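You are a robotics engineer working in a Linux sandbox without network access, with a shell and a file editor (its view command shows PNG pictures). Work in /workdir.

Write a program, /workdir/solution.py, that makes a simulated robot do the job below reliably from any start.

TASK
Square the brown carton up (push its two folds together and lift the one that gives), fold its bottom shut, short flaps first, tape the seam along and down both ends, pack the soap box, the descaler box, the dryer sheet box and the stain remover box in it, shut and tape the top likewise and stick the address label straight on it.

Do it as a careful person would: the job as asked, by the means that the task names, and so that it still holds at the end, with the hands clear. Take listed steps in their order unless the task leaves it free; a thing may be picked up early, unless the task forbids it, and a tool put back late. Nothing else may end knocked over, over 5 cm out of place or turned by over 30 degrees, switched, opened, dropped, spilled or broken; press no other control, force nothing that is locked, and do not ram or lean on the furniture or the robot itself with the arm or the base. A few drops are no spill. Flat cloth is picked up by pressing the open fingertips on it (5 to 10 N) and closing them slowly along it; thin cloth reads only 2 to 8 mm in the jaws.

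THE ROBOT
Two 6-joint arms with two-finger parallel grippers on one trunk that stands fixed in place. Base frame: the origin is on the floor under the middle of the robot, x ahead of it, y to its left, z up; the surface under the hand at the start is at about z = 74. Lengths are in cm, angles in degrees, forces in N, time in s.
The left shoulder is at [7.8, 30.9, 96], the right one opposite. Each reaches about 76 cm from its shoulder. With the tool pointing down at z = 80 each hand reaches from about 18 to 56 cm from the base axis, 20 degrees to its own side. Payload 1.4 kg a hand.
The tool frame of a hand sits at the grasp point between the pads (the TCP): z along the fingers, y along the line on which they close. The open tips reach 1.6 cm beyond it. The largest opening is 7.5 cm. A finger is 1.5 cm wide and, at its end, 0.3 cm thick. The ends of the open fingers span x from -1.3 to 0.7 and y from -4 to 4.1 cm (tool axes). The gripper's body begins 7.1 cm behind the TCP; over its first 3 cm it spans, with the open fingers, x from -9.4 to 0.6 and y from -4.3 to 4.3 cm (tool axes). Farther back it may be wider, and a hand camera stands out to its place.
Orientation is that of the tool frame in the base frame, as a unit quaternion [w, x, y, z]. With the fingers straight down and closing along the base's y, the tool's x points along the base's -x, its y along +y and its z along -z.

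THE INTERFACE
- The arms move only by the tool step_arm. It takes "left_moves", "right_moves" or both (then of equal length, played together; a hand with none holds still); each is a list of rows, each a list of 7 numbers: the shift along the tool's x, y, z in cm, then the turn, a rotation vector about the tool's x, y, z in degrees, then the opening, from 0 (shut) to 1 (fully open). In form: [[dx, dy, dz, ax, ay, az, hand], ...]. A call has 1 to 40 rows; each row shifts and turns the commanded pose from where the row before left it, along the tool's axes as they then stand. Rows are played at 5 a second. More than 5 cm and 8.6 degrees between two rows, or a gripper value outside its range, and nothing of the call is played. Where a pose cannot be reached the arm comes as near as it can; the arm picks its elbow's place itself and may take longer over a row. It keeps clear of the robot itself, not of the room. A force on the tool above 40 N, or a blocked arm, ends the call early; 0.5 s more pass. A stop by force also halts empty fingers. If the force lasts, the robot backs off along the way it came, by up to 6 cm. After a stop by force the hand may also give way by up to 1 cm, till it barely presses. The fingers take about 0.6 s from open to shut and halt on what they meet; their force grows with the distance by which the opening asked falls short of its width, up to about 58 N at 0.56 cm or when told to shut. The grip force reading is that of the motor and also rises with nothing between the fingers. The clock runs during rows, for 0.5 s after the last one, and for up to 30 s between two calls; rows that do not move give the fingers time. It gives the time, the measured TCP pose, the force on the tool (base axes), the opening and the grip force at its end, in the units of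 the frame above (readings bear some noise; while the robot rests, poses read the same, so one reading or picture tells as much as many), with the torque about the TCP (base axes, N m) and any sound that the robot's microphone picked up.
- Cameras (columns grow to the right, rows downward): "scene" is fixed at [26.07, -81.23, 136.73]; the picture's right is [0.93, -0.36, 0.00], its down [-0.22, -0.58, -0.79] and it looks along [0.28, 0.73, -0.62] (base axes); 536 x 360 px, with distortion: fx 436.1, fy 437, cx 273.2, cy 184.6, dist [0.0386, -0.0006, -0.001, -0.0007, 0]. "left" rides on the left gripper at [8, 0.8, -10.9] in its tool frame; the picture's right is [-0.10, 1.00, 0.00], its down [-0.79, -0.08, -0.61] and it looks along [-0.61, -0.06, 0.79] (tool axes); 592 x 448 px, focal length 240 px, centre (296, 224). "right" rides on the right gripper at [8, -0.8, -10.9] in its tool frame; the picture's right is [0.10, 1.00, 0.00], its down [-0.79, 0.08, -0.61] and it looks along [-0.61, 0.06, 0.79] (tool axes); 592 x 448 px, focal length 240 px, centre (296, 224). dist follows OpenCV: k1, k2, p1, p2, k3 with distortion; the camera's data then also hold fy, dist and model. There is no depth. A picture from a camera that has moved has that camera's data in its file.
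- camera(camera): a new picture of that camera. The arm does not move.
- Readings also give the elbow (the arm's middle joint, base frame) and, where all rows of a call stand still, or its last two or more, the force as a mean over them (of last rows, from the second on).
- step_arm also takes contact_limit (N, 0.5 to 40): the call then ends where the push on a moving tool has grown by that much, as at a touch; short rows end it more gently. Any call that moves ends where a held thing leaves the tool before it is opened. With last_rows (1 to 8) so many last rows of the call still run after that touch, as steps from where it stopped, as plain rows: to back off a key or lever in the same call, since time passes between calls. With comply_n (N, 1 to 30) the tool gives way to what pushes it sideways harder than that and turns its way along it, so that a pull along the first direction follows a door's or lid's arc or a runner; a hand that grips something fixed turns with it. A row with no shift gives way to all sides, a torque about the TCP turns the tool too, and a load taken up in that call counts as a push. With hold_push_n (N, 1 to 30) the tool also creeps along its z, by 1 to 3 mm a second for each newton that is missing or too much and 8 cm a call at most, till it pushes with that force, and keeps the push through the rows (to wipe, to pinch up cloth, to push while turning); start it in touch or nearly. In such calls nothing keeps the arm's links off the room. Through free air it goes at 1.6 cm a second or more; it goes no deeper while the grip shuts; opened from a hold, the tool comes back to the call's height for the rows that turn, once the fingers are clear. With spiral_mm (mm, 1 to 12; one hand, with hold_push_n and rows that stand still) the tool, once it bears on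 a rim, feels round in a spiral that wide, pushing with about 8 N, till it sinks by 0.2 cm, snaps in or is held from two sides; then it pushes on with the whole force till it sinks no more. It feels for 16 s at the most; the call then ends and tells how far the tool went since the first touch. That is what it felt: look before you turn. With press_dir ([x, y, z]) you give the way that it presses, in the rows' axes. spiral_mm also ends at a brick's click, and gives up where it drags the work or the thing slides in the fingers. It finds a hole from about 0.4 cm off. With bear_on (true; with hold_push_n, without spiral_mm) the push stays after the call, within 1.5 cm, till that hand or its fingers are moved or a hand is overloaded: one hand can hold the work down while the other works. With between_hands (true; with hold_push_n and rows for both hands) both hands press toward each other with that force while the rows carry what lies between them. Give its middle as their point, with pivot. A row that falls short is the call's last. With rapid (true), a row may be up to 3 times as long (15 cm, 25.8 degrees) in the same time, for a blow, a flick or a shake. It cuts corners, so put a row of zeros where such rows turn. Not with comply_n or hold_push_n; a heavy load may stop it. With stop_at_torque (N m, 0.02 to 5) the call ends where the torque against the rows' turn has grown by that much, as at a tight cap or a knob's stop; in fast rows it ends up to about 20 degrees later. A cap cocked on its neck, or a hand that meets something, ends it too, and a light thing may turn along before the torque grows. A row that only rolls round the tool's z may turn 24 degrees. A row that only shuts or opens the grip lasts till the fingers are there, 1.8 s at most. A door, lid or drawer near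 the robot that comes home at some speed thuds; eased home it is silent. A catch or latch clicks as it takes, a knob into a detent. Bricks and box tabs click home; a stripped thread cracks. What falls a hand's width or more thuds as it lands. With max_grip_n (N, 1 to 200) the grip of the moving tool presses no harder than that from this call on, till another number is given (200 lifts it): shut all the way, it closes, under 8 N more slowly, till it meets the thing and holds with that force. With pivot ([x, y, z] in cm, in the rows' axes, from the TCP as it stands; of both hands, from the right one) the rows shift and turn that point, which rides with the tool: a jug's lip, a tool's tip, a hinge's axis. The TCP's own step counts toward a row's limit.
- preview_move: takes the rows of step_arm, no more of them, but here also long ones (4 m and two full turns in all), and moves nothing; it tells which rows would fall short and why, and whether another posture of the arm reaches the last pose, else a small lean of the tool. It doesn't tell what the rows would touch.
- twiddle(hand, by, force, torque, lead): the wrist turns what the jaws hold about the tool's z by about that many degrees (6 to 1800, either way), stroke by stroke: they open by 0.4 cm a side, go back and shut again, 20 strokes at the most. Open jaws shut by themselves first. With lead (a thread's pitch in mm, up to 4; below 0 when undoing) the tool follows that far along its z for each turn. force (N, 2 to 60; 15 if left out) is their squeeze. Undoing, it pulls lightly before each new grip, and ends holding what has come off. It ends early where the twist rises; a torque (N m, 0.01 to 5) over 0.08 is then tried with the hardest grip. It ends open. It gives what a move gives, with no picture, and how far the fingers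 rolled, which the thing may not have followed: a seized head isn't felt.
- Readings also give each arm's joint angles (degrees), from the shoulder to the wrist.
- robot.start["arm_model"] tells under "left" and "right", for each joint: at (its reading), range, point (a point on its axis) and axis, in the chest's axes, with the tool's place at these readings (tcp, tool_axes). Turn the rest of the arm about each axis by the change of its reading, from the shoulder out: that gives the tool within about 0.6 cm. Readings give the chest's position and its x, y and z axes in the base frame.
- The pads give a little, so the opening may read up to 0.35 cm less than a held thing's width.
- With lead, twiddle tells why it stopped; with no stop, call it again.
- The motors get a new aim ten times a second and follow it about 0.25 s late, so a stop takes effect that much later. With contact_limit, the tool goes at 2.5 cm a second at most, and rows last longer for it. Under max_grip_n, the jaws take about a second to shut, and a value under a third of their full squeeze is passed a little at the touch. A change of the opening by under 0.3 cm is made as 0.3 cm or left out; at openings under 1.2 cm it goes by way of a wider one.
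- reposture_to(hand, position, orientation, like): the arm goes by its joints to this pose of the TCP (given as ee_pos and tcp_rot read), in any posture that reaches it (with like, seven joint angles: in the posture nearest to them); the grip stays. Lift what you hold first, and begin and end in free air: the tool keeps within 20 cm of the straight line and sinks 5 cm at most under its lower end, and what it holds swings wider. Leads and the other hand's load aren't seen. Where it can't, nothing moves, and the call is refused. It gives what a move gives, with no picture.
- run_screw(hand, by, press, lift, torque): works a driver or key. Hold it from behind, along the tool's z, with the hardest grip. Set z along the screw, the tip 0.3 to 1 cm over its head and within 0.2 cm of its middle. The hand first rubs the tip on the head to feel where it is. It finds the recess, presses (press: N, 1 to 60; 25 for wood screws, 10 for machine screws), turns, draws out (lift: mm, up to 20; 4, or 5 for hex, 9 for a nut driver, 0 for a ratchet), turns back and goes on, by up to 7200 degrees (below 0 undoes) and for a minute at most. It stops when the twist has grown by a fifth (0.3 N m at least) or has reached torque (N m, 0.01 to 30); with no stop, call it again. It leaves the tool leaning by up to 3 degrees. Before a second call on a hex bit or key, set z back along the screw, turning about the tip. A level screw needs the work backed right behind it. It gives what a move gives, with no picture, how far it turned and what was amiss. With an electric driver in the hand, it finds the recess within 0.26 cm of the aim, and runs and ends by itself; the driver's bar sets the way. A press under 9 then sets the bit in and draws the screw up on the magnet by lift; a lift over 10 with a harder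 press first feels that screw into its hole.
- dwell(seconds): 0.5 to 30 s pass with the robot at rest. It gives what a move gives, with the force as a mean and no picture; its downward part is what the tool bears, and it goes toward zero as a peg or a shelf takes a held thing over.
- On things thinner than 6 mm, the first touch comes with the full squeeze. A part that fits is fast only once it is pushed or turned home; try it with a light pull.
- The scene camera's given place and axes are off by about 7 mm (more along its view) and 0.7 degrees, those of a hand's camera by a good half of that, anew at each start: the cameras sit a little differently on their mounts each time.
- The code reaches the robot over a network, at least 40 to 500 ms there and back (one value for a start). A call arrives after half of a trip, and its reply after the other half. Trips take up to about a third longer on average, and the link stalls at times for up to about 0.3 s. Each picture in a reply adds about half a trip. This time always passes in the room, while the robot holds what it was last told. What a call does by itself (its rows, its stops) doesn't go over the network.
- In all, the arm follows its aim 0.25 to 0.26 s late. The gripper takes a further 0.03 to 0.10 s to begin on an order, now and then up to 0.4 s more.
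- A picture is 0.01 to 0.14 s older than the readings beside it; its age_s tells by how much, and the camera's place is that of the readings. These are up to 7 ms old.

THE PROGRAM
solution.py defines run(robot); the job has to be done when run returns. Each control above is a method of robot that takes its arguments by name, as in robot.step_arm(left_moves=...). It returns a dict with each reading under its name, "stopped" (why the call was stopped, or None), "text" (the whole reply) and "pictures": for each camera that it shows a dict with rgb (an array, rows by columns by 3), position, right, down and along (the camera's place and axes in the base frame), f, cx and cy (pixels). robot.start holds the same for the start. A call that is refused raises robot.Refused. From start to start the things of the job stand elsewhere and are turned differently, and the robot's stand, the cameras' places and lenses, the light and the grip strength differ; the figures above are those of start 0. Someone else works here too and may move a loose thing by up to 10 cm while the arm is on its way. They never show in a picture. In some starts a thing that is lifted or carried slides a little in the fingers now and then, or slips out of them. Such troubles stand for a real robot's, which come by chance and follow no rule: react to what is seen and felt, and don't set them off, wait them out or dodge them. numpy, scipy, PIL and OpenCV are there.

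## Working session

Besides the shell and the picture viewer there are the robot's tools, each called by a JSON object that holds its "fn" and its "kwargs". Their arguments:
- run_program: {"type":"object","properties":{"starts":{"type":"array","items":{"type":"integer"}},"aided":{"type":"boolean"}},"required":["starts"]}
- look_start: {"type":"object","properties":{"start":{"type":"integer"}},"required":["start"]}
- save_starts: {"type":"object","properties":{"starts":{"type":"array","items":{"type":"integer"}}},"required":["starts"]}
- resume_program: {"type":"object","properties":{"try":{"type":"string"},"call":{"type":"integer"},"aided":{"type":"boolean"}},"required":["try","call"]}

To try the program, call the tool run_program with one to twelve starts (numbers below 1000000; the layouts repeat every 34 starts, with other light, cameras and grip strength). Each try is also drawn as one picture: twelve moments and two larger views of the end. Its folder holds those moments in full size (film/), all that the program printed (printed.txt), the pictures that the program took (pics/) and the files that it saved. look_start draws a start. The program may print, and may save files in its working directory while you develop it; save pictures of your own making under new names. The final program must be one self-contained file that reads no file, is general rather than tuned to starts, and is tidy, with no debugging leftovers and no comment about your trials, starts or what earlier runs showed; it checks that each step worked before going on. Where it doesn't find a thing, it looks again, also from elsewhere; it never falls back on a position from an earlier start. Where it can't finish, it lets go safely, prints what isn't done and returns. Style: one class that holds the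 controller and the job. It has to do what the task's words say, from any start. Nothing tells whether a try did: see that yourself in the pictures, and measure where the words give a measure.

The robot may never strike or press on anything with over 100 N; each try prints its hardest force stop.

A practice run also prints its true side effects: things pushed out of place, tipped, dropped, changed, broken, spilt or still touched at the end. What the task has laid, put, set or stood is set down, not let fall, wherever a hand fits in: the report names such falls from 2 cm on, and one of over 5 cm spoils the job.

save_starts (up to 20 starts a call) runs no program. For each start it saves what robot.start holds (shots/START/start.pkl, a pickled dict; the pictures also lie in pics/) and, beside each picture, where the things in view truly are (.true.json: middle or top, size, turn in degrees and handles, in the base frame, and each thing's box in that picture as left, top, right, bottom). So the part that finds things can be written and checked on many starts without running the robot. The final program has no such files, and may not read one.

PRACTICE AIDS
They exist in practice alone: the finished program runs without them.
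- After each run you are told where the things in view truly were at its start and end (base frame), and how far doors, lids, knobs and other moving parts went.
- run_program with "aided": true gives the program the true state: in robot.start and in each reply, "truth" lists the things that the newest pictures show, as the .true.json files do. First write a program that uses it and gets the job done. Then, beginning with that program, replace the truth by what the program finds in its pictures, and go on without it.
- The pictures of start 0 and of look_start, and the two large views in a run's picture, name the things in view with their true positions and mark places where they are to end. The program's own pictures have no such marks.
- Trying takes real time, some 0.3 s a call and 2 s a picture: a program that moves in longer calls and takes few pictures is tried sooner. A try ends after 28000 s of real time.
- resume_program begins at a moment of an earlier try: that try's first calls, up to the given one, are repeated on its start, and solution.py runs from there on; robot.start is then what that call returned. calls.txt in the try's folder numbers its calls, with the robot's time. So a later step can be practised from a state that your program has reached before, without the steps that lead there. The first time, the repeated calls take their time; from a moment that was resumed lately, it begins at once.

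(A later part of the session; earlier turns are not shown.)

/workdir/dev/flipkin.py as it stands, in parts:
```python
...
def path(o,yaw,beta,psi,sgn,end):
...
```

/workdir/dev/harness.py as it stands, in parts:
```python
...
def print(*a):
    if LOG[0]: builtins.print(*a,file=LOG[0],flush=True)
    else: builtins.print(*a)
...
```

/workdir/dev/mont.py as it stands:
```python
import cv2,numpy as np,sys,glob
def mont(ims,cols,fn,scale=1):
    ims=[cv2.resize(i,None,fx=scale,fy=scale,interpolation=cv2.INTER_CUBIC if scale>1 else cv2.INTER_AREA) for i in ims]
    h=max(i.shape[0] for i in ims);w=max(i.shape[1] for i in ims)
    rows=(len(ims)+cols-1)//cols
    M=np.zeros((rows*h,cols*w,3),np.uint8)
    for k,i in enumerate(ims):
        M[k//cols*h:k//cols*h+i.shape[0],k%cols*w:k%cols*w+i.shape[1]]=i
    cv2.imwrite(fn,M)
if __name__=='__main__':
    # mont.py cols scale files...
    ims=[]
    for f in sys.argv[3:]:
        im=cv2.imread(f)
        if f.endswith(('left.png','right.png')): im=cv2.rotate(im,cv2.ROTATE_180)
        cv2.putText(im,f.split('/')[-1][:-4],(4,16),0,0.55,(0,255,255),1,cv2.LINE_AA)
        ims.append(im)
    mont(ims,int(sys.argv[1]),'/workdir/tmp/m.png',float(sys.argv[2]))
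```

{"fn": "run_program", "kwargs": {"starts": [0,8,22,3,1,5], "aided": true}}

```text
start 0: the program ran to its end; ended at 872 s after 433 calls; force stops 0; side effects: none; picture: runs/075_start0/film.png
truly, at the start (base frame, cm): brown carton middle [52.2, -19.9, 74.2], turned -90.0 degrees; soap box middle [41.6, 1.5, 75.6], turned 46.0 degrees; brown carton inside top [47.8, -19.9, 81.8], turned -90.0 degrees; descaler box middle [49.3, 18.7, 76.1], turned -100.0 degrees; dryer sheet box middle [51.9, 5.2, 75.8], turned -90.0 degrees; stain remover box middle [53.4, -5.3, 75.8], turned 174.0 degrees; address label middle [62.2, 14.0, 81.5], turned -75.0 degrees; pump housing middle [42.5, 41.0, 77.2], turned -90.0 degrees; brown carton left bottom flap middle [43.7, -16.9, 74.8], turned to 0.0 degrees (shut 90.0, open 0.0); brown carton front bottom flap middle [43.3, -19.9, 74.2], turned to 0.0 degrees (shut 90.0, open 0.0); pump gasket middle [49.9, 61.0, 81.3], turned -90.0 degrees; scrap tray middle [54.4, 42.0, 75.2], turned -90.0 degrees; brown carton left wall middle [52.2, -16.9, 74.8], turned to 2.0 degrees (shut 90.0, open 0.0); brown carton back bottom flap middle [43.4, -34.9, 75.1], turned to 0.0 degrees (shut 90.0, open 0.0); brown carton right bottom flap middle [43.8, -37.9, 74.4], turned to -0.0 degrees (shut 90.0, open 0.0); brown carton back wall middle [52.3, -34.9, 75.1], turned to 178.0 degrees (shut 90.0, open 0.0)
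truly, at the end (base frame, cm): brown carton middle [39.7, -24.9, 86.6], turned -47.0 degrees; soap box middle [42.1, 7.3, 75.6], turned 0.0 degrees; brown carton inside top [45.4, -19.8, 91.1], turned -47.0 degrees; descaler box middle [49.3, 18.7, 76.1], turned -100.0 degrees; dryer sheet box middle [56.4, 28.2, 75.8], turned -60.0 degrees; address label middle [62.2, 14.0, 81.5], turned -75.0 degrees; brown carton left bottom flap middle [40.7, -14.6, 91.3], turned to 89.9 degrees (shut 90.0, open 0.0); brown carton left wall middle [38.1, -11.8, 86.6], turned to 90.6 degrees (shut 90.0, open 0.0); brown carton front bottom flap middle [42.6, -22.4, 91.7], turned to 90.2 degrees (shut 90.0, open 0.0); brown carton back bottom flap middle [48.1, -17.0, 91.7], turned to 90.2 degrees (shut 90.0, open 0.0); brown carton right bottom flap middle [49.9, -24.8, 91.3], turned to 89.9 degrees (shut 90.0, open 0.0); brown carton back wall middle [50.9, -14.4, 86.6], turned to 89.4 degrees (shut 90.0, open 0.0); brown carton left top flap middle [38.1, -11.7, 78.2], turned to -1.1 degrees (shut 90.0, open 0.0); brown carton front top flap middle [39.7, -24.9, 77.8], turned to 0.2 degrees (shut 90.0, open 0.0); brown carton right wall middle [52.6, -27.5, 86.6], turned to 90.6 degrees (shut 90.0, open 0.0); brown carton back top flap middle [50.9, -14.5, 77.8], turned to 1.2 degrees (shut 90.0, open 0.0)
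truly, parts that move: brown carton left bottom flap turns from 90 (shut) to 0 (open) degrees: 0 at the start, 0 to 127.8 on the way, 89.9 at the end; brown carton front bottom flap turns from 90 (shut) to 0 (open) degrees: 0 at the start, -1.8 to 90.3 on the way, 90.2 at the end; brown carton left wall turns from 90 (shut) to 0 (open) degrees: 2 at the start, 2 to 135 on the way, 90.6 at the end; brown carton back bottom flap turns from 90 (shut) to 0 (open) degrees: 0 at the start, -6.1 to 90.2 on the way, 90.2 at the end; brown carton right bottom flap turns from 90 (shut) to 0 (open) degrees: -0 at the start, -1 to 122.8 on the way, 89.9 at the end; brown carton back wall turns from 90 (shut) to 0 (open) degrees: 178 at the start, 45 to 178 on the way, 89.4 at the end; brown carton right wall turns from 90 (shut) to 0 (open) degrees: 2 at the start, 2 to 135 on the way, 90.6 at the end; brown carton right top flap turns from 90 (shut) to 0 (open) degrees: -0 at the start, -0 to 1.4 on the way, 1.2 at the end
FAILED tape the tape does not cover the seam and both ends

start 8: the program ran to its end; ended at 795 s after 411 calls; force stops 0; side effects: none; picture: runs/075_start8/film.png
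truly, at the start (base frame, cm): brown carton middle [42.9, -9.0, 74.2], turned -62.0 degrees; soap box middle [52.6, 30.5, 75.6], turned 129.0 degrees; brown carton inside top [39.0, -11.1, 81.8], turned -62.0 degrees; descaler box middle [39.1, 27.6, 76.1], turned -132.0 degrees; dryer sheet box middle [44.3, 13.9, 75.8], turned -144.0 degrees; stain remover box middle [62.4, -6.6, 75.8], turned 93.0 degrees; address label middle [66.0, 19.8, 81.5], turned -112.0 degrees; pump housing middle [42.5, 51.0, 77.2], turned -90.0 degrees; brown carton back bottom flap middle [42.1, -26.4, 75.1], turned to 0.0 degrees (shut 90.0, open 0.0); brown carton right bottom flap middle [43.9, -28.8, 74.4], turned to -0.0 degrees (shut 90.0, open 0.0); red tape gun middle [55.4, -46.5, 76.9], turned 22.0 degrees; pump gasket middle [49.9, 71.0, 81.3], turned -90.0 degrees; scrap tray middle [54.4, 52.0, 75.2], turned -90.0 degrees; brown carton back wall middle [50.0, -22.2, 75.1], turned to 178.0 degrees (shut 90.0, open 0.0); brown carton front bottom flap middle [35.1, -13.1, 74.2], turned to 0.0 degrees (shut 90.0, open 0.0); brown carton left bottom flap middle [34.0, -10.3, 74.8], turned to 0.0 degrees (shut 90.0, open 0.0)
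truly, at the end (base frame, cm): brown carton middle [38.4, -25.4, 86.6], turned -45.0 degrees; soap box middle [52.6, 30.5, 75.6], turned 129.0 degrees; brown carton inside top [43.8, -19.9, 91.1], turned -45.0 degrees; descaler box middle [39.1, 27.6, 76.1], turned -132.0 degrees; dryer sheet box middle [43.0, 20.3, 75.8], turned -168.0 degrees; stain remover box middle [62.5, -6.6, 75.8], turned 93.0 degrees; address label middle [66.0, 19.8, 81.5], turned -112.0 degrees; brown carton front bottom flap middle [41.1, -22.7, 91.7], turned to 90.3 degrees (shut 90.0, open 0.0); brown carton left bottom flap middle [38.9, -15.1, 91.3], turned to 90.0 degrees (shut 90.0, open 0.0); brown carton left wall middle [36.2, -12.4, 86.6], turned to 90.0 degrees (shut 90.0, open 0.0); brown carton right bottom flap middle [48.7, -24.7, 91.3], turned to 90.0 degrees (shut 90.0, open 0.0); brown carton back bottom flap middle [46.5, -17.1, 91.7], turned to 90.3 degrees (shut 90.0, open 0.0); brown carton right wall middle [51.4, -27.4, 86.6], turned to 90.0 degrees (shut 90.0, open 0.0); brown carton front top flap middle [38.4, -25.4, 77.8], turned to 0.5 degrees (shut 90.0, open 0.0); brown carton back wall middle [49.2, -14.4, 86.6], turned to 90.0 degrees (shut 90.0, open 0.0); brown carton left top flap middle [36.3, -12.5, 78.2], turned to 1.2 degrees (shut 90.0, open 0.0)
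truly, parts that move: brown carton back bottom flap turns from 90 (shut) to 0 (open) degrees: 0 at the start, -2.7 to 90.3 on the way, 90.3 at the end; brown carton right bottom flap turns from 90 (shut) to 0 (open) degrees: -0 at the start, -0 to 120.2 on the way, 90 at the end; brown carton back wall turns from 90 (shut) to 0 (open) degrees: 178 at the start, 45 to 178 on the way, 90 at the end; brown carton front bottom flap turns from 90 (shut) to 0 (open) degrees: 0 at the start, -1.2 to 90.3 on the way, 90.3 at the end; brown carton left bottom flap turns from 90 (shut) to 0 (open) degrees: 0 at the start, 0 to 132.4 on the way, 90 at the end; brown carton left wall turns from 90 (shut) to 0 (open) degrees: 2 at the start, 2 to 135 on the way, 90 at the end; brown carton left top flap turns from 90 (shut) to 0 (open) degrees: 0 at the start, 0 to 1.4 on the way, 1.2 at the end; brown carton front top flap turns from 90 (shut) to 0 (open) degrees: 0 at the start, -4.1 to 5.2 on the way, 0.5 at the end
FAILED tape the tape does not cover the seam and both ends

start 22: the program ran to its end; ended at 705 s after 398 calls; force stops 0; side effects: parcel gun is still touched; picture: runs/075_start22/film.png
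truly, at the start (base frame, cm): brown carton middle [49.8, -14.7, 74.2], turned -87.0 degrees; soap box middle [40.0, 23.3, 75.6], turned -100.0 degrees; brown carton inside top [45.4, -14.9, 81.8], turned -87.0 degrees; descaler box middle [56.0, 4.8, 76.1], turned 112.0 degrees; dryer sheet box middle [42.9, 5.3, 75.8], turned 142.0 degrees; stain remover box middle [68.8, -19.2, 75.8], turned -118.0 degrees; address label middle [72.8, 7.4, 81.5], turned -65.0 degrees; brown carton front bottom flap middle [41.0, -15.1, 74.2], turned to 0.0 degrees (shut 90.0, open 0.0); brown carton left bottom flap middle [41.2, -12.0, 74.8], turned to 0.0 degrees (shut 90.0, open 0.0); brown carton back bottom flap middle [41.6, -30.0, 75.1], turned to 0.0 degrees (shut 90.0, open 0.0); pump housing middle [47.5, 41.0, 77.2], turned -90.0 degrees; brown carton left wall middle [49.7, -11.6, 74.8], turned to 2.0 degrees (shut 90.0, open 0.0); brown carton back wall middle [50.5, -29.6, 75.1], turned to 178.0 degrees (shut 90.0, open 0.0); brown carton left top flap middle [58.2, -11.3, 74.8], turned to 0.0 degrees (shut 90.0, open 0.0); brown carton front top flap middle [58.7, -14.3, 74.2], turned to 0.0 degrees (shut 90.0, open 0.0); brown carton back top flap middle [59.4, -29.2, 75.1], turned to 0.0 degrees (shut 90.0, open 0.0)
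truly, at the end (base frame, cm): brown carton middle [44.9, -25.9, 86.6], turned -33.0 degrees; soap box middle [40.0, 23.3, 75.6], turned -100.0 degrees; brown carton inside top [49.1, -19.5, 91.1], turned -33.0 degrees; descaler box middle [55.7, 19.8, 76.1], turned 120.0 degrees; dryer sheet box middle [47.0, 12.4, 75.8], turned -151.0 degrees; address label middle [72.8, 7.4, 81.5], turned -65.0 degrees; red tape gun middle [35.9, -11.0, 111.0], turned -30.0 degrees; brown carton left bottom flap middle [43.6, -16.1, 91.3], turned to 89.8 degrees (shut 90.0, open 0.0); brown carton back bottom flap middle [51.8, -16.7, 91.7], turned to 89.6 degrees (shut 90.0, open 0.0); brown carton left wall middle [40.5, -13.8, 86.6], turned to 87.4 degrees (shut 90.0, open 0.0); brown carton back wall middle [53.9, -13.5, 86.6], turned to 92.6 degrees (shut 90.0, open 0.0); brown carton front bottom flap middle [47.0, -22.8, 91.7], turned to 90.1 degrees (shut 90.0, open 0.0); brown carton left top flap middle [40.5, -13.9, 78.2], turned to 1.1 degrees (shut 90.0, open 0.0); brown carton back top flap middle [53.9, -13.5, 77.8], turned to -0.3 degrees (shut 90.0, open 0.0); brown carton front top flap middle [44.9, -25.9, 77.8], turned to 0.6 degrees (shut 90.0, open 0.0); label feeder middle [75.2, 8.5, 77.7], turned -65.0 degrees
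truly, parts that move: brown carton front bottom flap turns from 90 (shut) to 0 (open) degrees: 0 at the start, -2.4 to 90.3 on the way, 90.1 at the end; brown carton left bottom flap turns from 90 (shut) to 0 (open) degrees: 0 at the start, 0 to 114.9 on the way, 89.8 at the end; brown carton back bottom flap turns from 90 (shut) to 0 (open) degrees: 0 at the start, -2.7 to 89.6 on the way, 89.6 at the end; brown carton left wall turns from 90 (shut) to 0 (open) degrees: 2 at the start, 2 to 135 on the way, 87.4 at the end; brown carton back wall turns from 90 (shut) to 0 (open) degrees: 178 at the start, 45 to 178 on the way, 92.6 at the end; brown carton left top flap turns from 90 (shut) to 0 (open) degrees: 0 at the start, 0 to 1.8 on the way, 1.1 at the end; brown carton front top flap turns from 90 (shut) to 0 (open) degrees: 0 at the start, -0.3 to 4.1 on the way, 0.6 at the end; brown carton back top flap turns from 90 (shut) to 0 (open) degrees: 0 at the start, -1.8 to 1.8 on the way, -0.3 at the end
FAILED tape the right arm has no clear way to [ 70. -53.  93.]

start 3: the program ran to its end; ended at 338 s after 232 calls; force stops 0; side effects: none; picture: runs/075_start3/film.png
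truly, at the start (base frame, cm): brown carton middle [42.4, -1.5, 74.2], turned -90.0 degrees; soap box middle [29.6, 16.2, 75.6], turned 169.0 degrees; brown carton inside top [37.9, -1.5, 81.8], turned -90.0 degrees; descaler box middle [44.7, 35.2, 76.1], turned 68.0 degrees; dryer sheet box middle [46.5, 22.9, 75.8], turned 116.0 degrees; stain remover box middle [57.9, 13.4, 75.8], turned -13.0 degrees; address label middle [56.9, 25.5, 81.5], turned -90.0 degrees; brown carton back bottom flap middle [33.5, -16.5, 75.1], turned to 0.0 degrees (shut 90.0, open 0.0); brown carton front bottom flap middle [33.5, -1.5, 74.2], turned to 0.0 degrees (shut 90.0, open 0.0); brown carton left bottom flap middle [33.9, 1.5, 74.8], turned to 0.0 degrees (shut 90.0, open 0.0); brown carton right bottom flap middle [33.9, -19.5, 74.4], turned to -0.0 degrees (shut 90.0, open 0.0); brown carton back wall middle [42.4, -16.5, 75.1], turned to 178.0 degrees (shut 90.0, open 0.0); brown carton left wall middle [42.4, 1.5, 74.8], turned to 2.0 degrees (shut 90.0, open 0.0); brown carton right wall middle [42.4, -19.5, 74.4], turned to 2.0 degrees (shut 90.0, open 0.0); brown carton back top flap middle [51.3, -16.5, 75.1], turned to 0.0 degrees (shut 90.0, open 0.0); brown carton front top flap middle [51.3, -1.5, 74.2], turned to 0.0 degrees (shut 90.0, open 0.0)
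truly, at the end (base frame, cm): brown carton middle [37.0, -23.5, 86.6], turned -49.0 degrees; soap box middle [29.6, 16.2, 75.6], turned 169.0 degrees; brown carton inside top [42.9, -18.5, 91.1], turned -49.0 degrees; descaler box middle [44.7, 35.2, 76.1], turned 68.0 degrees; dryer sheet box middle [46.5, 22.9, 75.8], turned 116.0 degrees; address label middle [56.9, 25.5, 81.5], turned -90.0 degrees; brown carton front bottom flap middle [39.4, -21.5, 94.0], turned to 53.0 degrees (shut 90.0, open 0.0); brown carton right bottom flap middle [47.6, -23.8, 91.4], turned to 88.6 degrees (shut 90.0, open 0.0); brown carton left bottom flap middle [38.5, -13.5, 91.4], turned to 88.7 degrees (shut 90.0, open 0.0); brown carton left wall middle [36.1, -10.6, 86.6], turned to 87.8 degrees (shut 90.0, open 0.0); brown carton right wall middle [50.0, -26.8, 86.6], turned to 87.8 degrees (shut 90.0, open 0.0); brown carton back bottom flap middle [46.8, -15.8, 94.1], turned to 52.2 degrees (shut 90.0, open 0.0); brown carton front top flap middle [37.1, -23.4, 77.8], turned to 1.4 degrees (shut 90.0, open 0.0); brown carton left top flap middle [36.1, -10.6, 78.2], turned to 1.2 degrees (shut 90.0, open 0.0); brown carton back wall middle [49.1, -13.9, 86.6], turned to 92.2 degrees (shut 90.0, open 0.0); brown carton right top flap middle [50.0, -26.8, 78.2], turned to -0.0 degrees (shut 90.0, open 0.0)
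truly, parts that move: brown carton back bottom flap turns from 90 (shut) to 0 (open) degrees: 0 at the start, -2.6 to 89.1 on the way, 52.2 at the end; brown carton front bottom flap turns from 90 (shut) to 0 (open) degrees: 0 at the start, -1.2 to 90.3 on the way, 53 at the end; brown carton left bottom flap turns from 90 (shut) to 0 (open) degrees: 0 at the start, -0.1 to 128.3 on the way, 88.7 at the end; brown carton right bottom flap turns from 90 (shut) to 0 (open) degrees: -0 at the start, -0.7 to 122.9 on the way, 88.6 at the end; brown carton back wall turns from 90 (shut) to 0 (open) degrees: 178 at the start, 45 to 178 on the way, 92.2 at the end; brown carton left wall turns from 90 (shut) to 0 (open) degrees: 2 at the start, 2 to 135 on the way, 87.8 at the end; brown carton right wall turns from 90 (shut) to 0 (open) degrees: 2 at the start, 2 to 135 on the way, 87.8 at the end; brown carton back top flap turns from 90 (shut) to 0 (open) degrees: 0 at the start, -2.6 to 1.6 on the way, -0.8 at the end
FAILED tape the tape does not cover the seam and both ends

start 1: the program ran to its end; ended at 402 s after 233 calls; force stops 0; side effects: none; picture: runs/075_start1/film.png
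truly, at the start (base frame, cm): brown carton middle [39.8, -24.8, 74.2], turned -104.0 degrees; soap box middle [32.0, 0.8, 75.6], turned -64.0 degrees; brown carton inside top [35.5, -23.7, 81.8], turned -104.0 degrees; descaler box middle [47.8, 8.6, 76.1], turned -116.0 degrees; dryer sheet box middle [42.7, -4.9, 75.8], turned 171.0 degrees; stain remover box middle [60.8, -8.0, 75.8], turned 2.0 degrees; address label middle [59.2, 6.3, 81.5], turned -98.0 degrees; pump housing middle [37.5, 36.0, 77.2], turned -90.0 degrees; brown carton left bottom flap middle [32.3, -19.8, 74.8], turned to 0.0 degrees (shut 90.0, open 0.0); brown carton front bottom flap middle [31.2, -22.6, 74.2], turned to 0.0 degrees (shut 90.0, open 0.0); brown carton left wall middle [40.5, -21.9, 74.8], turned to 2.0 degrees (shut 90.0, open 0.0); brown carton back bottom flap middle [27.4, -37.1, 75.1], turned to 0.0 degrees (shut 90.0, open 0.0); pump gasket middle [44.9, 56.0, 81.3], turned -90.0 degrees; brown carton left top flap middle [48.8, -24.0, 74.8], turned to 0.0 degrees (shut 90.0, open 0.0); brown carton back wall middle [36.0, -39.3, 75.1], turned to 178.0 degrees (shut 90.0, open 0.0); brown carton front top flap middle [48.4, -27.0, 74.2], turned to 0.0 degrees (shut 90.0, open 0.0)
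truly, at the end (base frame, cm): brown carton middle [35.6, -23.7, 86.6], turned -46.0 degrees; soap box middle [34.5, 7.0, 75.6], turned -30.0 degrees; brown carton inside top [41.1, -18.5, 91.1], turned -46.0 degrees; descaler box middle [47.8, 8.6, 76.1], turned -116.0 degrees; dryer sheet box middle [40.7, 16.3, 75.8], turned -119.0 degrees; stain remover box middle [52.9, 19.5, 75.8], turned 1.0 degrees; address label middle [59.2, 6.3, 81.5], turned -98.0 degrees; brown carton front bottom flap middle [37.8, -21.7, 94.0], turned to 52.7 degrees (shut 90.0, open 0.0); brown carton right bottom flap middle [46.0, -23.5, 91.5], turned to 87.9 degrees (shut 90.0, open 0.0); brown carton back bottom flap middle [44.7, -15.4, 94.1], turned to 51.9 degrees (shut 90.0, open 0.0); brown carton left bottom flap middle [36.5, -13.6, 91.5], turned to 88.0 degrees (shut 90.0, open 0.0); brown carton right wall middle [48.6, -26.3, 86.6], turned to 88.8 degrees (shut 90.0, open 0.0); brown carton left wall middle [33.9, -10.8, 86.6], turned to 88.8 degrees (shut 90.0, open 0.0); brown carton back wall middle [46.9, -13.4, 86.6], turned to 91.2 degrees (shut 90.0, open 0.0); brown carton front top flap middle [35.6, -23.7, 77.8], turned to 1.6 degrees (shut 90.0, open 0.0); brown carton right top flap middle [48.6, -26.3, 78.2], turned to -0.0 degrees (shut 90.0, open 0.0)
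truly, parts that move: brown carton left bottom flap turns from 90 (shut) to 0 (open) degrees: 0 at the start, -0.1 to 123.7 on the way, 88 at the end; brown carton front bottom flap turns from 90 (shut) to 0 (open) degrees: 0 at the start, -1.3 to 90.3 on the way, 52.7 at the end; brown carton left wall turns from 90 (shut) to 0 (open) degrees: 2 at the start, 2 to 135 on the way, 88.8 at the end; brown carton back bottom flap turns from 90 (shut) to 0 (open) degrees: 0 at the start, -1.4 to 89 on the way, 51.9 at the end; brown carton left top flap turns from 90 (shut) to 0 (open) degrees: 0 at the start, 0 to 1.6 on the way, 1.1 at the end; brown carton back wall turns from 90 (shut) to 0 (open) degrees: 178 at the start, 45 to 178 on the way, 91.2 at the end; brown carton front top flap turns from 90 (shut) to 0 (open) degrees: 0 at the start, -1.8 to 5 on the way, 1.6 at the end; brown carton back top flap turns from 90 (shut) to 0 (open) degrees: 0 at the start, -2.5 to 4.5 on the way, -1.1 at the end
FAILED tape the tape gun was not found

start 5: the program ran to its end; ended at 132 s after 66 calls; force stops 0; side effects: none; picture: runs/075_start5/film.png
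truly, at the start (base frame, cm): brown carton middle [42.9, -19.4, 74.2], turned -86.0 degrees; soap box middle [51.4, 2.0, 75.6], turned 73.0 degrees; brown carton inside top [38.5, -19.7, 81.8], turned -86.0 degrees; descaler box middle [40.3, 8.5, 76.1], turned -115.0 degrees; dryer sheet box middle [37.3, 21.9, 75.8], turned 61.0 degrees; stain remover box middle [61.7, 0.7, 75.8], turned 58.0 degrees; address label middle [57.2, 18.5, 81.5], turned -90.0 degrees; brown carton left bottom flap middle [34.2, -17.0, 74.8], turned to 0.0 degrees (shut 90.0, open 0.0); brown carton front bottom flap middle [34.0, -20.1, 74.2], turned to 0.0 degrees (shut 90.0, open 0.0); pump housing middle [42.5, 41.0, 77.2], turned -90.0 degrees; brown carton left wall middle [42.7, -16.4, 74.8], turned to 2.0 degrees (shut 90.0, open 0.0); brown carton left top flap middle [51.1, -15.7, 74.8], turned to 0.0 degrees (shut 90.0, open 0.0); brown carton back bottom flap middle [35.2, -35.0, 75.1], turned to 0.0 degrees (shut 90.0, open 0.0); brown carton front top flap middle [51.8, -18.7, 74.2], turned to 0.0 degrees (shut 90.0, open 0.0); pump gasket middle [49.9, 61.0, 81.3], turned -90.0 degrees; brown carton back wall middle [44.1, -34.3, 75.1], turned to 178.0 degrees (shut 90.0, open 0.0)
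truly, at the end (base frame, cm): brown carton middle [45.5, -7.1, 74.2], turned -95.0 degrees; soap box middle [46.9, 27.7, 75.6], turned 150.0 degrees; brown carton inside top [41.0, -6.7, 81.8], turned -95.0 degrees; descaler box middle [40.3, 8.5, 76.1], turned -115.0 degrees; dryer sheet box middle [37.3, 21.9, 75.8], turned 61.0 degrees; stain remover box middle [62.4, 0.8, 75.8], turned 63.0 degrees; address label middle [57.2, 18.5, 81.5], turned -90.0 degrees; brown carton left bottom flap middle [37.4, -1.9, 78.9], turned to -0.0 degrees (shut 90.0, open 0.0); brown carton back bottom flap middle [35.6, -18.5, 83.3], turned to 0.1 degrees (shut 90.0, open 0.0); brown carton back wall middle [44.5, -19.2, 83.3], turned to 144.3 degrees (shut 90.0, open 0.0); brown carton right bottom flap middle [35.7, -23.0, 78.6], turned to 0.0 degrees (shut 90.0, open 0.0); brown carton right wall middle [44.1, -23.7, 78.6], turned to 35.7 degrees (shut 90.0, open 0.0); brown carton left wall middle [45.8, -2.6, 78.9], turned to 35.7 degrees (shut 90.0, open 0.0); brown carton front bottom flap middle [36.6, -6.4, 74.2], turned to 0.3 degrees (shut 90.0, open 0.0); brown carton back top flap middle [53.3, -19.9, 83.3], turned to 0.0 degrees (shut 90.0, open 0.0); brown carton right top flap middle [52.6, -24.4, 78.6], turned to 0.0 degrees (shut 90.0, open 0.0)
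truly, parts that move: brown carton left bottom flap turns from 90 (shut) to 0 (open) degrees: 0 at the start, -0.1 to 0 on the way, -0 at the end; brown carton front bottom flap turns from 90 (shut) to 0 (open) degrees: 0 at the start, 0 to 0.4 on the way, 0.3 at the end; brown carton left wall turns from 90 (shut) to 0 (open) degrees: 2 at the start, 2 to 135 on the way, 35.7 at the end; brown carton left top flap turns from 90 (shut) to 0 (open) degrees: 0 at the start, 0 to 1.7 on the way, 0.8 at the end; brown carton back bottom flap turns from 90 (shut) to 0 (open) degrees: 0 at the start, 0 to 0.1 on the way, 0.1 at the end; brown carton front top flap turns from 90 (shut) to 0 (open) degrees: 0 at the start, 0 to 0.1 on the way, 0.1 at the end; brown carton back wall turns from 90 (shut) to 0 (open) degrees: 178 at the start, 45 to 178 on the way, 144.3 at the end; brown carton right bottom flap turns from 90 (shut) to 0 (open) degrees: -0 at the start, -0 to -0 on the way, 0 at the end
FAILED bring_to_work_spot the carton is not standing as it should
```

```bash
cd /workdir; for s in 0 8 22 3 1; do echo "-- $s"; grep -nE "TROUBLE|  tape \[|^== (tape|shut)|FAILED" runs/075_start$s/log.txt | cut -c1-150; grep -E "CKPT (tape|shut_far)" runs/075_start$s/log.txt | tr '\n' ' '; done; awk '/== shut_far/{f=1} f{print}' runs/075_start3/log.txt | grep -vE "go_and_look|look_round" | head -60 | sed -E 's/ +/ /g; s/\[ /[/g; s/\/[a-z_]+:[0-9]+//g' | cut -c1-200
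```

```text
-- 0
217:== shut_far_flap
229:== tape
287:       tape [1. 1. 0.]
343:       tape [1. 1. 0.]
402:       tape [1. 1. 0.]
459:       tape [1. 1. 0.]
460:FAILED tape the tape does not cover the seam and both ends
CKPT shut_far_flap call 181 CKPT tape call 191 -- 8
189:== shut_far_flap
201:== tape
260:       tape [1. 1. 0.]
318:       tape [1. 1. 0.]
376:       tape [1. 1. 0.]
436:       tape [1. 1. 0.]
437:FAILED tape the tape does not cover the seam and both ends
CKPT shut_far_flap call 153 CKPT tape call 163 -- 22
244:== shut_far_flap
256:== tape
322:       tape [1. 1. 0.]
383:       tape [1. 1. 0.]
440:       TROUBLE the right arm has no clear way to [ 70. -53.  93.]
443:FAILED tape the right arm has no clear way to [ 70. -53.  93.]
CKPT shut_far_flap call 195 CKPT tape call 205 -- 3
165:== shut_far_flap
177:== tape
193:       TROUBLE the right hand lost what it held
205:       tape [0.2 0.  0. ]
206:       TROUBLE the right arm has no clear way to [ 43. -62.  84.]
218:       tape [0.1 0.  0. ]
219:       TROUBLE the right arm has no clear way to [ 43. -62.  84.]
231:       tape [0.1 0.  0. ]
232:       TROUBLE the right arm has no clear way to [ 43. -62.  84.]
244:       tape [0.1 0.  0. ]
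245:FAILED tape the tape does not cover the seam and both ends
CKPT shut_far_flap call 129 CKPT tape call 139 -- 1
208:== shut_far_flap
220:== tape
238:       TROUBLE the right hand lost what it held
255:FAILED tape the tape gun was not found
CKPT shut_far_flap call 170 CKPT tape call 180 == shut_far_flap
#130 shut_far_flap:1266 L[42.4 -9.3 94.9] e0.6 F2 g0.27 C[43. -17.8 86.6] y131 uz-0 w-90 sk2 bB39 
#131 grip:477 L[42.2 -9.5 94.5] e0.5 F1 g2.27 C[43. -17.8 86.6] y131 uz-0 w-90 sk2 bB37 
#132 shut_far_flap:1268 L[35.3 -5. 98. ] e0.2 F1 g7.48 C[43.1 -17.8 86.6] y131 uz-0 w-90 sk2 bB37 ft-3 
#133 press_long_flaps:1276 L[38.1 -11.6 99.6] e0.2 F0 g7.48 C[43.1 -17.8 86.6] y131 uz-0 w-90 sk2 bB37 ft-3 
#134 reach:470 L[39. -12.7 97.7] e0.3 F2 g7.48 C[43.1 -17.8 86.6] y131 uz-0 w-90 sk2 bB37 ft-3 
#135 press_long_flaps:1280 L[39.4 -13. 96.4] e1.6 F2 g7.48 C[43.1 -17.8 86.6] y131 uz-0 w-90 sk2 bB44 ft-3 
#136 press_long_flaps:1280 L[39.6 -12.9 95. ] e3.4 F4 g7.48 C[43.1 -17.7 86.6] y131 uz-0 w-90 sk2 bB51 ft-3 
#137 press_long_flaps:1280 L[39.1 -13.1 93.4] e5.9 F7 g6.43 C[43.1 -17.8 86.6] y131 uz-0 w-90 sk2 bB76 ft-3 
#138 press_long_flaps:1280 L[38.5 -13.5 92.4] e11.2 F17 g3.37 C[43.1 -17.8 86.6] y131 uz-0 w-90 sk2 ft-3 
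#139 shut_far_flap:1270 R[41.2 -27.2 97.8] e0.5 F2 g0.00 C[42.6 -18.1 86.6] y131 uz-0 w-90 sk2 
CKPT tape call 139
== tape
#140 travel:565/tape_ R[36.3 -44.8 82.9] e0.3 F1 g7.50 C[42.6 -18.2 86.6] y131 uz-0 w-90 sk2 
 saw gun moved [0.7 -0.8 -1.7] err [-0.1 0. 0.6] q0.79
#143 reach:470/tape_s R[39.2 -44.7 78.8] e0.4 F1 g7.50 C[42.6 -18.1 86.6] y131 uz0 w-90 sk2 
#144 reach:470/tape_s R[42.3 -44.3 74.6] e0.3 F1 g7.50 C[42.6 -18.2 86.6] y131 uz0 w-90 sk2 
#145 grip:477/tape_se R[42.4 -44.3 74.6] e0.3 F2 g2.18 C[42.6 -18.2 86.6] y131 uz0 w-90 sk2 
#146 slide_gun:1328 R[45.2 -47.7 74.9] e0.4 F1 g2.18 C[42.6 -18.2 86.6] y131 uz-0 w-90 sk2 
#147 grip:477/tape_ R[45.2 -47.7 75. ] e0.4 F0 g7.50 C[42.6 -18.2 86.6] y131 uz-0 w-90 sk2 
#148 release_gun:1311 R[40.8 -51.5 82.4] e0.7 F1 g7.50 C[42.6 -18.2 86.6] y131 uz-0 w-90 sk2 
#149 travel:565/tape: R[43.7 -48.9 84.2] e0.3 F2 g7.50 C[42.5 -18.2 86.6] y131 uz-0 w-90 sk2 
 saw gun moved [0. 0.1 0.5] err [-0.2 0.3 0.8] q0.86
#152 reach:470 R[45.3 -47.7 79.7] e0.4 F1 g7.50 C[42.5 -18.2 86.6] y131 uz-0 w-90 sk2 
#153 reach:470 R[46.6 -46.6 75. ] e0.4 F1 g7.50 C[42.5 -18.2 86.6] y131 uz-0 w-90 sk2 
#154 grip:477 R[46.5 -46.6 74.9] e0.3 F2 g2.18 C[42.5 -18.2 86.6] y131 uz-0 w-90 sk2 
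#155 take_gun:1363 R[46.2 -46.2 86.5] e3.0 F7 g2.18 C[42.5 -18.2 86.6] y131 uz-0 w-90 sk2 
#156 travel:565 R[49.4 -49.5 92.6] e23.9 F0 g0.00 C[43.2 -18.8 86.6] y131 uz-0 w-90 sk2 bB76 fB77 {'stopped': 'stopped in row 4 (right hand): the held thing left the tool; the commanded pose is now th
 TROUBLE the right hand lost what it held
#157 free_hands:1769 L[39.2 -15. 94.4] e0.0 F3 g3.39 C[43.2 -18.8 86.6] y131 uz-0 w-90 sk2 bB76 fB77 
#158 free_hands:1770 L[36.7 -12.1 100.7] e2.4 F1 g3.37 C[43. -18.7 86.6] y131 uz-0 w-90 sk2 bB52 fB53 
#159 free_hands:1769 R[49.4 -49.5 92.7] e0.0 F1 g3.00 C[43. -18.7 86.6] y131 uz-0 w-90 sk2 bB52 fB53 
#160 free_hands:1770 R[47.6 -50.1 101.7] e0.4 F2 g3.00 C[43. -18.7 86.6] y131 uz-0 w-90 sk2 bB52 fB53 
 saw carton: moved [0.4 0.2 0. ] err [-0.4 0.2 -0.2] yaw -0.7 skew -1.3 flaps [90. 81.2] q0.69
 tape [0.2 0. 0. ]
 TROUBLE the right arm has no clear way to [43. -62. 84.]
#176 free_hands:1769 L[32.9 2.5 99.8] e0.8 F2 g7.50 C[43. -18.7 86.6] y131 uz0 w-90 sk2 bB52 fB53 
#177 free_hands:1770 L[32. 4.7 108.8] e0.3 F4 g7.50 C[43. -18.7 86.6] y131 uz-0 w-90 sk2 bB52 fB53 
#178 free_hands:1769 R[33.5 -32.3 100.9] e0.0 F1 g7.46 C[43. -18.7 86.6] y131 uz-0 w-90 sk2 bB52 fB53 
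#179 free_hands:1770 R[33.5 -32.3 100.9] e0.0 F1 g7.46 C[43. -18.7 86.6] y131 uz-0 w-90 sk2 bB52 fB53 
 saw carton: moved [0. -0. 0.] err [-0.3 0.2 -0.2] yaw -0.5 skew -1.2 flaps [62.4 60.3] q0.80
 tape [0.1 0. 0. ]
 TROUBLE the right arm has no clear way to [43. -62. 84.]
#195 free_hands:1769 L[33. 2.9 99.9] e0.8 F1 g7.50 C[43. -18.7 86.6] y131 uz0 w-90 sk2 bB52 fB53 
#196 free_hands:1770 L[32. 5.2 108.8] e0.4 F4 g7.50 C[43. -18.7 86.6] y131 uz-0 w-90 sk2 bB52 fB53 
#197 free_hands:1769 R[34.5 -32.5 100.9] e0.2 F1 g7.46 C[43. -18.7 86.6] y131 uz-0 w-90 sk2 bB52 fB53 
#198 free_hands:1770 R[34.4 -32.6 100.9] e0.1 F1 g7.46 C[43. -18.7 86.6] y131 uz-0 w-90 sk2 bB52 fB53 
 saw carton: moved [0. -0. 0.] err [-0.3 0.2 -0.2] yaw -0.6 skew -1.2 flaps [63.3 60.2] q0.77
 tape [0.1 0. 0. ]
 TROUBLE the right arm has no clear way to [43. -62. 84.]
#214 free_hands:1769 L[33.3 3.3 99.6] e1.0 F0 g7.50 C[43. -18.7 86.6] y131 uz0 w-90 sk2 bB52 fB53 
#215 free_hands:1770 L[32.3 5.6 108.7] e0.2 F2 g7.50 C[43. -18.7 86.6] y131 uz-0 w-90 sk2 bB52 fB53 
#216 free_hands:1769 R[34.6 -32.7 100.9] e0.1 F1 g7.46 C[43. -18.7 86.6] y131 uz-0 w-90 sk2 bB52 fB53 
#217 free_hands:1770 R[34.6 -32.7 100.9] e0.0 F1 g7.46 C[43. -18.7 86.6] y131 uz-0 w-90 sk2 bB52 fB53 
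 saw carton: moved [0.1 -0.1 0. ] err [-0.3 0.1 -0.2] yaw -0.3 skew -1.0 flaps [52.6 54.1] q0.87
 tape [0.1 0. 0. ]
FAILED tape the tape does not cover the seam and both ends
```

```bash
cd /workdir; ls runs/075_start0/film | head -20; ls runs/075_start0/pics | tail -4; ls runs/075_start3/pics | tail -8;  ls runs/075_start1/pics | tail -8; python dev/mont.py 3 0.9 $(ls runs/075_start0/pics/*.png | tail -3) $(ls runs/075_start3/pics/*scene*.png | tail -1) $(ls runs/075_start1/pics/*scene*.png | tail -1) $(ls runs/075_start8/pics/*right*.png | tail -1)
```

```text
00_0s.png
01_36s.png
02_87s.png
03_143s.png
04_217s.png
05_299s.png
06_415s.png
07_479s.png
08_566s.png
09_638s.png
10_772s.png
11_872s.png
474_left.json
474_left.png
475_right.json
475_right.png
256_scene.json
256_scene.png
259_scene.json
259_scene.png
260_left.json
260_left.png
261_right.json
261_right.png
260_scene.json
260_scene.png
263_left.json
263_left.png
264_right.json
264_right.png
265_scene.json
265_scene.png
```

View /workdir/tmp/m.png

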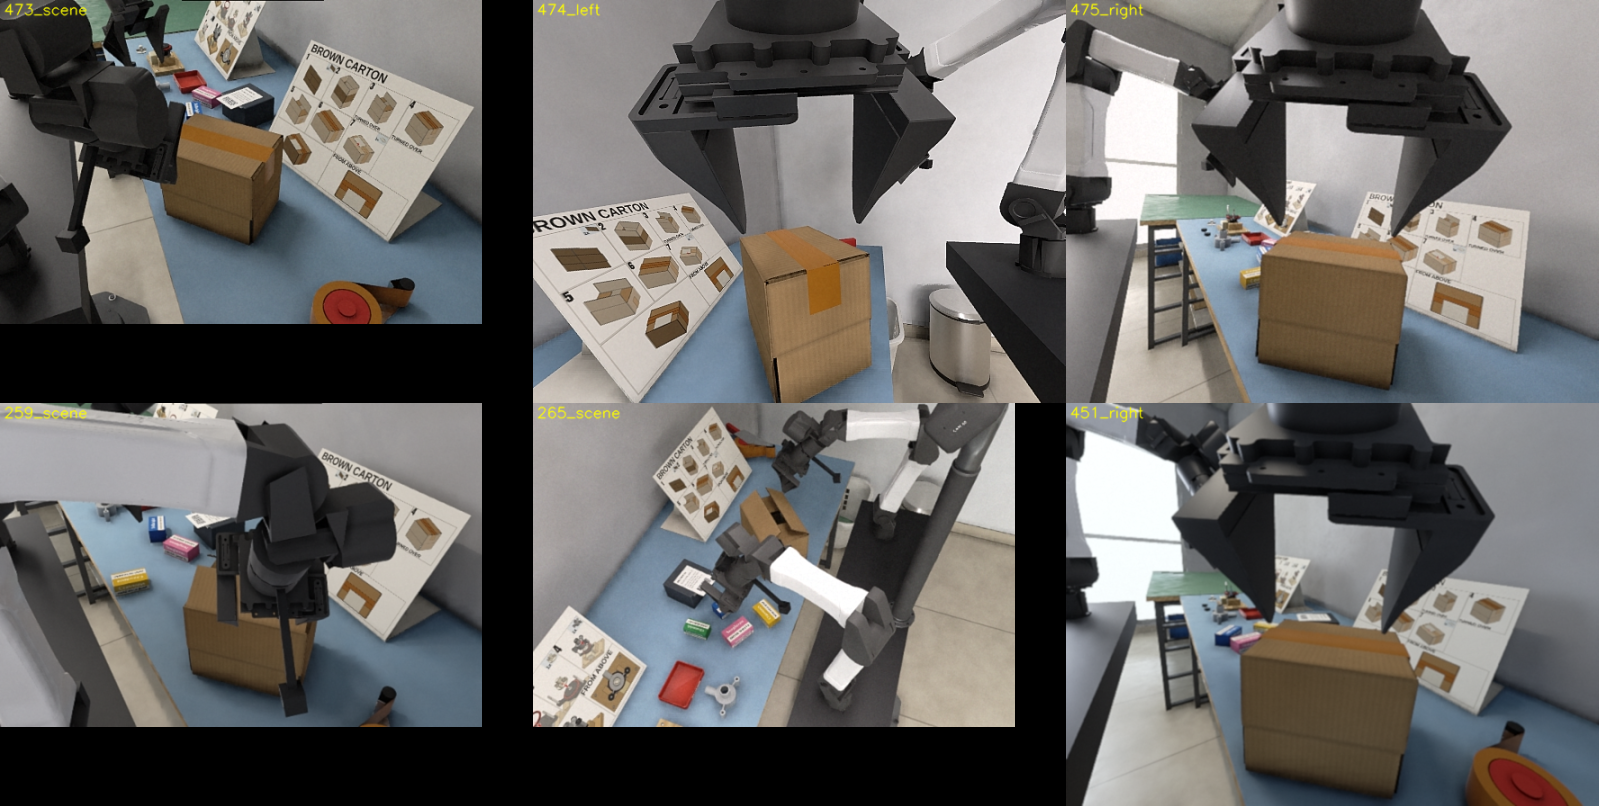

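```bash
cd /workdir; cat > tmp/g.py <<'E'
import sys,pickle,glob; sys.path.insert(0,'/workdir/dev')
from job import *
def load(f):
    with open(f,'rb') as o:
        while True:
            try: yield pickle.load(o)
            except EOFError: return
for d in sys.argv[1:]:
    last=None; print(d)
    for rec in load(f'runs/{d}/log.pkl'):
        r=rec[-1]
        for t in r.get('truth',[]):
            if t['name']=='red tape gun':
                s=str({k:v for k,v in t.items() if k in('centre','yaw','tilt','handles','size','foot_top_z')})
                if s!=last and (rec[0]>150): print(' ',rec[0],s,'grip',r['right_gripper_force'])
                last=s
E
python tmp/g.py 075_start3 075_start1 | cut -c1-250 | awk '!/^  /||c++<40' | tail -32; grep -n "left the tool" runs/07[2-5]*/log.txt | sed -E 's/ +/ /g' | cut -c1-150
```

```text
075_start3
  154 {'centre': [48.3, -42.8, 76.9], 'size': [30.7, 12.5, 5.8], 'yaw': 41.0, 'tilt': 0, 'foot_top_z': [74.0, 79.8], 'handles': [[42.4, -50.3, 76.9]]} grip 50.3
  155 {'centre': [47.9, -42.5, 88.3], 'size': [30.7, 12.5, 5.8], 'yaw': 41.0, 'tilt': 0, 'foot_top_z': [85.3, 91.3], 'handles': [[42.1, -50.0, 88.3]]} grip 50.6
  156 {'centre': [45.6, -52.1, 76.9], 'size': [30.7, 12.5, 5.8], 'yaw': 66.0, 'tilt': 0, 'foot_top_z': [74.0, 79.8], 'handles': [[43.4, -61.3, 76.9]]} grip 34.8
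075_start1
  187 {'centre': [44.1, -63.3, 76.9], 'size': [30.7, 12.5, 5.8], 'yaw': 8.0, 'tilt': 0, 'foot_top_z': [74.0, 79.8], 'handles': [[35.1, -66.3, 76.9]]} grip 52.6
  188 {'centre': [45.0, -64.1, 77.1], 'size': [30.7, 12.5, 5.8], 'yaw': 21.0, 'tilt': 1, 'foot_top_z': [73.8, 80.3], 'handles': [[36.9, -69.1, 77.2]]} grip 52.2
  189 {'centre': [45.0, -64.1, 76.9], 'size': [30.7, 12.5, 5.8], 'yaw': 20.0, 'tilt': 0, 'foot_top_z': [74.0, 79.8], 'handles': [[36.9, -69.0, 76.9]]} grip 0.1
  197 {'centre': [45.0, -64.0, 76.9], 'size': [30.7, 12.5, 5.8], 'yaw': 21.0, 'tilt': 0, 'foot_top_z': [74.0, 79.8], 'handles': [[36.8, -68.9, 76.9]]} grip 52.3
  198 {'centre': [45.0, -64.0, 88.8], 'size': [30.7, 12.5, 5.8], 'yaw': 21.0, 'tilt': 0, 'foot_top_z': [85.8, 91.8], 'handles': [[36.9, -68.9, 88.9]]} grip 52.1
  199 {'centre': [74.1, -71.0, 76.7], 'size': [30.7, 12.5, 5.8], 'yaw': 148.0, 'tilt': 174, 'foot_top_z': [72.2, 81.2], 'handles': [[81.1, -77.3, 75.8]]} grip 37.6
  200 {'centre': [74.1, -71.0, 76.7], 'size': [30.7, 12.5, 5.8], 'yaw': 148.0, 'tilt': 174, 'foot_top_z': [72.1, 81.2], 'handles': [[81.1, -77.3, 75.8]]} grip 37.9
runs/073_start3/log.txt:168:#137 travel:540/tape_seam:1257 R[ 54.8 -39.2 122.4] e0.2 F2 g0.00 C[ 42.2 -20.1 86.6] y128 uz0 w-90 sk0 bB36 fB44 lB87 rB8
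runs/073_start8/log.txt:331:#303 take_box:1401/put_in:1512/fetch:1493/pack:1540 R[41.8 -0.8 81.1] e1.7 F3 g2.64 C[ 44. -19.7 79.2] y94 uz-0 w90 sk1 ft
runs/075_start1/log.txt:237:#199 travel:565/tape_seam:1419/tape:1404 R[ 43. -62.3 100.5] e32.2 F0 g0.00 C[ 41.3 -18.5 86.6] y134 uz0 w-90 sk1 bB76 fB7
runs/075_start3/log.txt:192:#156 travel:565/tape_seam:1419/tape:1404 R[ 49.4 -49.5 92.6] e23.9 F0 g0.00 C[ 43.2 -18.8 86.6] y131 uz-0 w-90 sk2 bB76 fB
```

```bash
cd /workdir; grep -h -B2 "left the tool" runs/073_start3/log.txt runs/075_start1/log.txt runs/073_start8/log.txt| sed -E 's/ +/ /g; s/C\[.*sk[-0-9]+//' | cut -c1-260; python tmp/g.py 073_start3 | head -5;  grep -l "left the tool" runs/*/printed.txt runs/*/log.txt runs/*/calls.txt 2>/dev/null; grep -h "left the tool" runs/06[4-9]*/printed.txt | sed -E 's/ +/ /g' | cut -c1-260; sed -n 195,201p runs/075_start1/calls.txt | cut -c1-200; sed -n 153,158p runs/075_start3/calls.txt | cut -c1-200;  sed -n 135,139p runs/073_start3/calls.txt | cut -c1-200
```

```text
#135 grip:458/grasp_gun:1170/take_gun:1221/tape_seam:1255 R[ 47.2 -47.2 75.2] e0.4 F1 g2.18  bB36 fB44 lB87 rB86 
#136 take_gun:1225/tape_seam:1255 R[ 47.2 -47.1 86.5] e2.7 F4 g2.18  bB36 fB44 lB87 rB86 
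#137 travel:540/tape_seam:1257 R[ 54.8 -39.2 122.4] e0.2 F2 g0.00  bB36 fB44 lB87 rB86 {'stopped': 'stopped in row 40 (right hand): the held thing left the tool; the commanded pose is now the measured one', 'heard': 'thud', 'stopped in row 40 (right hand)': 't
--
#197 grip:477/grasp_gun:1305/take_gun:1356/tape_seam:1417/tape:14 R[ 40.1 -68. 74.8] e0.5 F1 g2.18  
#198 take_gun:1363/tape_seam:1417/tape:1404 R[ 40.2 -67.9 87. ] e2.8 F6 g2.18  
#199 travel:565/tape_seam:1419/tape:1404 R[ 43. -62.3 100.5] e32.2 F0 g0.00  bB76 fB77 {'stopped': 'stopped in row 14 (right hand): the held thing left the tool; the commanded pose is now the measured one', 'heard': 'thud', 'stopped in row 14 (right hand)': 't
--
#301 take_box:1399/put_in:1512/fetch:1493/pack:1540 R[42.1 -0.7 77.8] e2.4 F0 g7.19  ft6 
#302 grip:458/take_box:1400/put_in:1512/fetch:1493/pack:1540 R[41.9 -0.8 77.5] e2.1 F0 g4.93  ft6 
#303 take_box:1401/put_in:1512/fetch:1493/pack:1540 R[41.8 -0.8 81.1] e1.7 F3 g2.64  ft6 {'stopped': 'stopped in row 3 (right hand): the held thing left the tool; the commanded pose is now the measured one', 'stopped in row 3 (right hand)': 'the held thing lef
073_start3
runs/031_start3/printed.txt
runs/039_start3/printed.txt
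runs/065_start3/printed.txt
runs/067_start3/printed.txt
runs/073_start3/log.txt
runs/073_start8/log.txt
runs/075_start1/log.txt
runs/075_start3/log.txt
#213 take_box:813/pack:891 R[29.1 0.5 83.6] e0.1 F2 g3.89 C[ 43. -19.8 79.2] y89 uz-0 w90 sk0 {'stopped': 'stopped in row 4 (right hand): the held thing left the tool; the commanded pose is now the measured one', 'stopped in row 4 (right hand)': 'the held thin
#222 take_box:813/pack:891 R[32.8 0.9 83.4] e0.3 F3 g2.51 C[ 43. -19.8 79.2] y89 uz-0 w90 sk0 {'stopped': 'stopped in row 4 (right hand): the held thing left the tool; the commanded pose is now the measured one', 'stopped in row 4 (right hand)': 'the held thin
#252 travel:294/put_in:876/pack:893 R[33.3 7.8 97.5] e23.3 F3 g1.69 C[ 43. -19.8 79.2] y89 uz0 w90 sk0 {'stopped': 'stopped in row 5 (right hand): the held thing left the tool; the commanded pose is now the measured one', 'stopped in row 5 (right hand)': 'the 
#264 travel:295/move_box:850/pack:898 L[33.3 -1.8 83. ] e0.6 F0 g1.18 C[ 43.3 -19.8 79.2] y89 uz-0 w90 sk0 {'stopped': 'stopped in row 12 (left hand): the held thing left the tool; the commanded pose is now the measured one', 'heard': 'thud', 'stopped in row 1
195 350.3 s step_arm
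196 352.0 s step_arm
197 353.7 s step_arm
198 356.4 s step_arm
199 360.5 s step_arm
200 361.6 s step_arm
201 363.4 s step_arm
153 251.2 s step_arm
154 252.7 s step_arm
155 255.1 s step_arm
156 256.9 s step_arm
157 257.9 s step_arm
158 259.5 s step_arm
135 233.1 s step_arm
136 235.5 s step_arm
137 244.8 s step_arm
```

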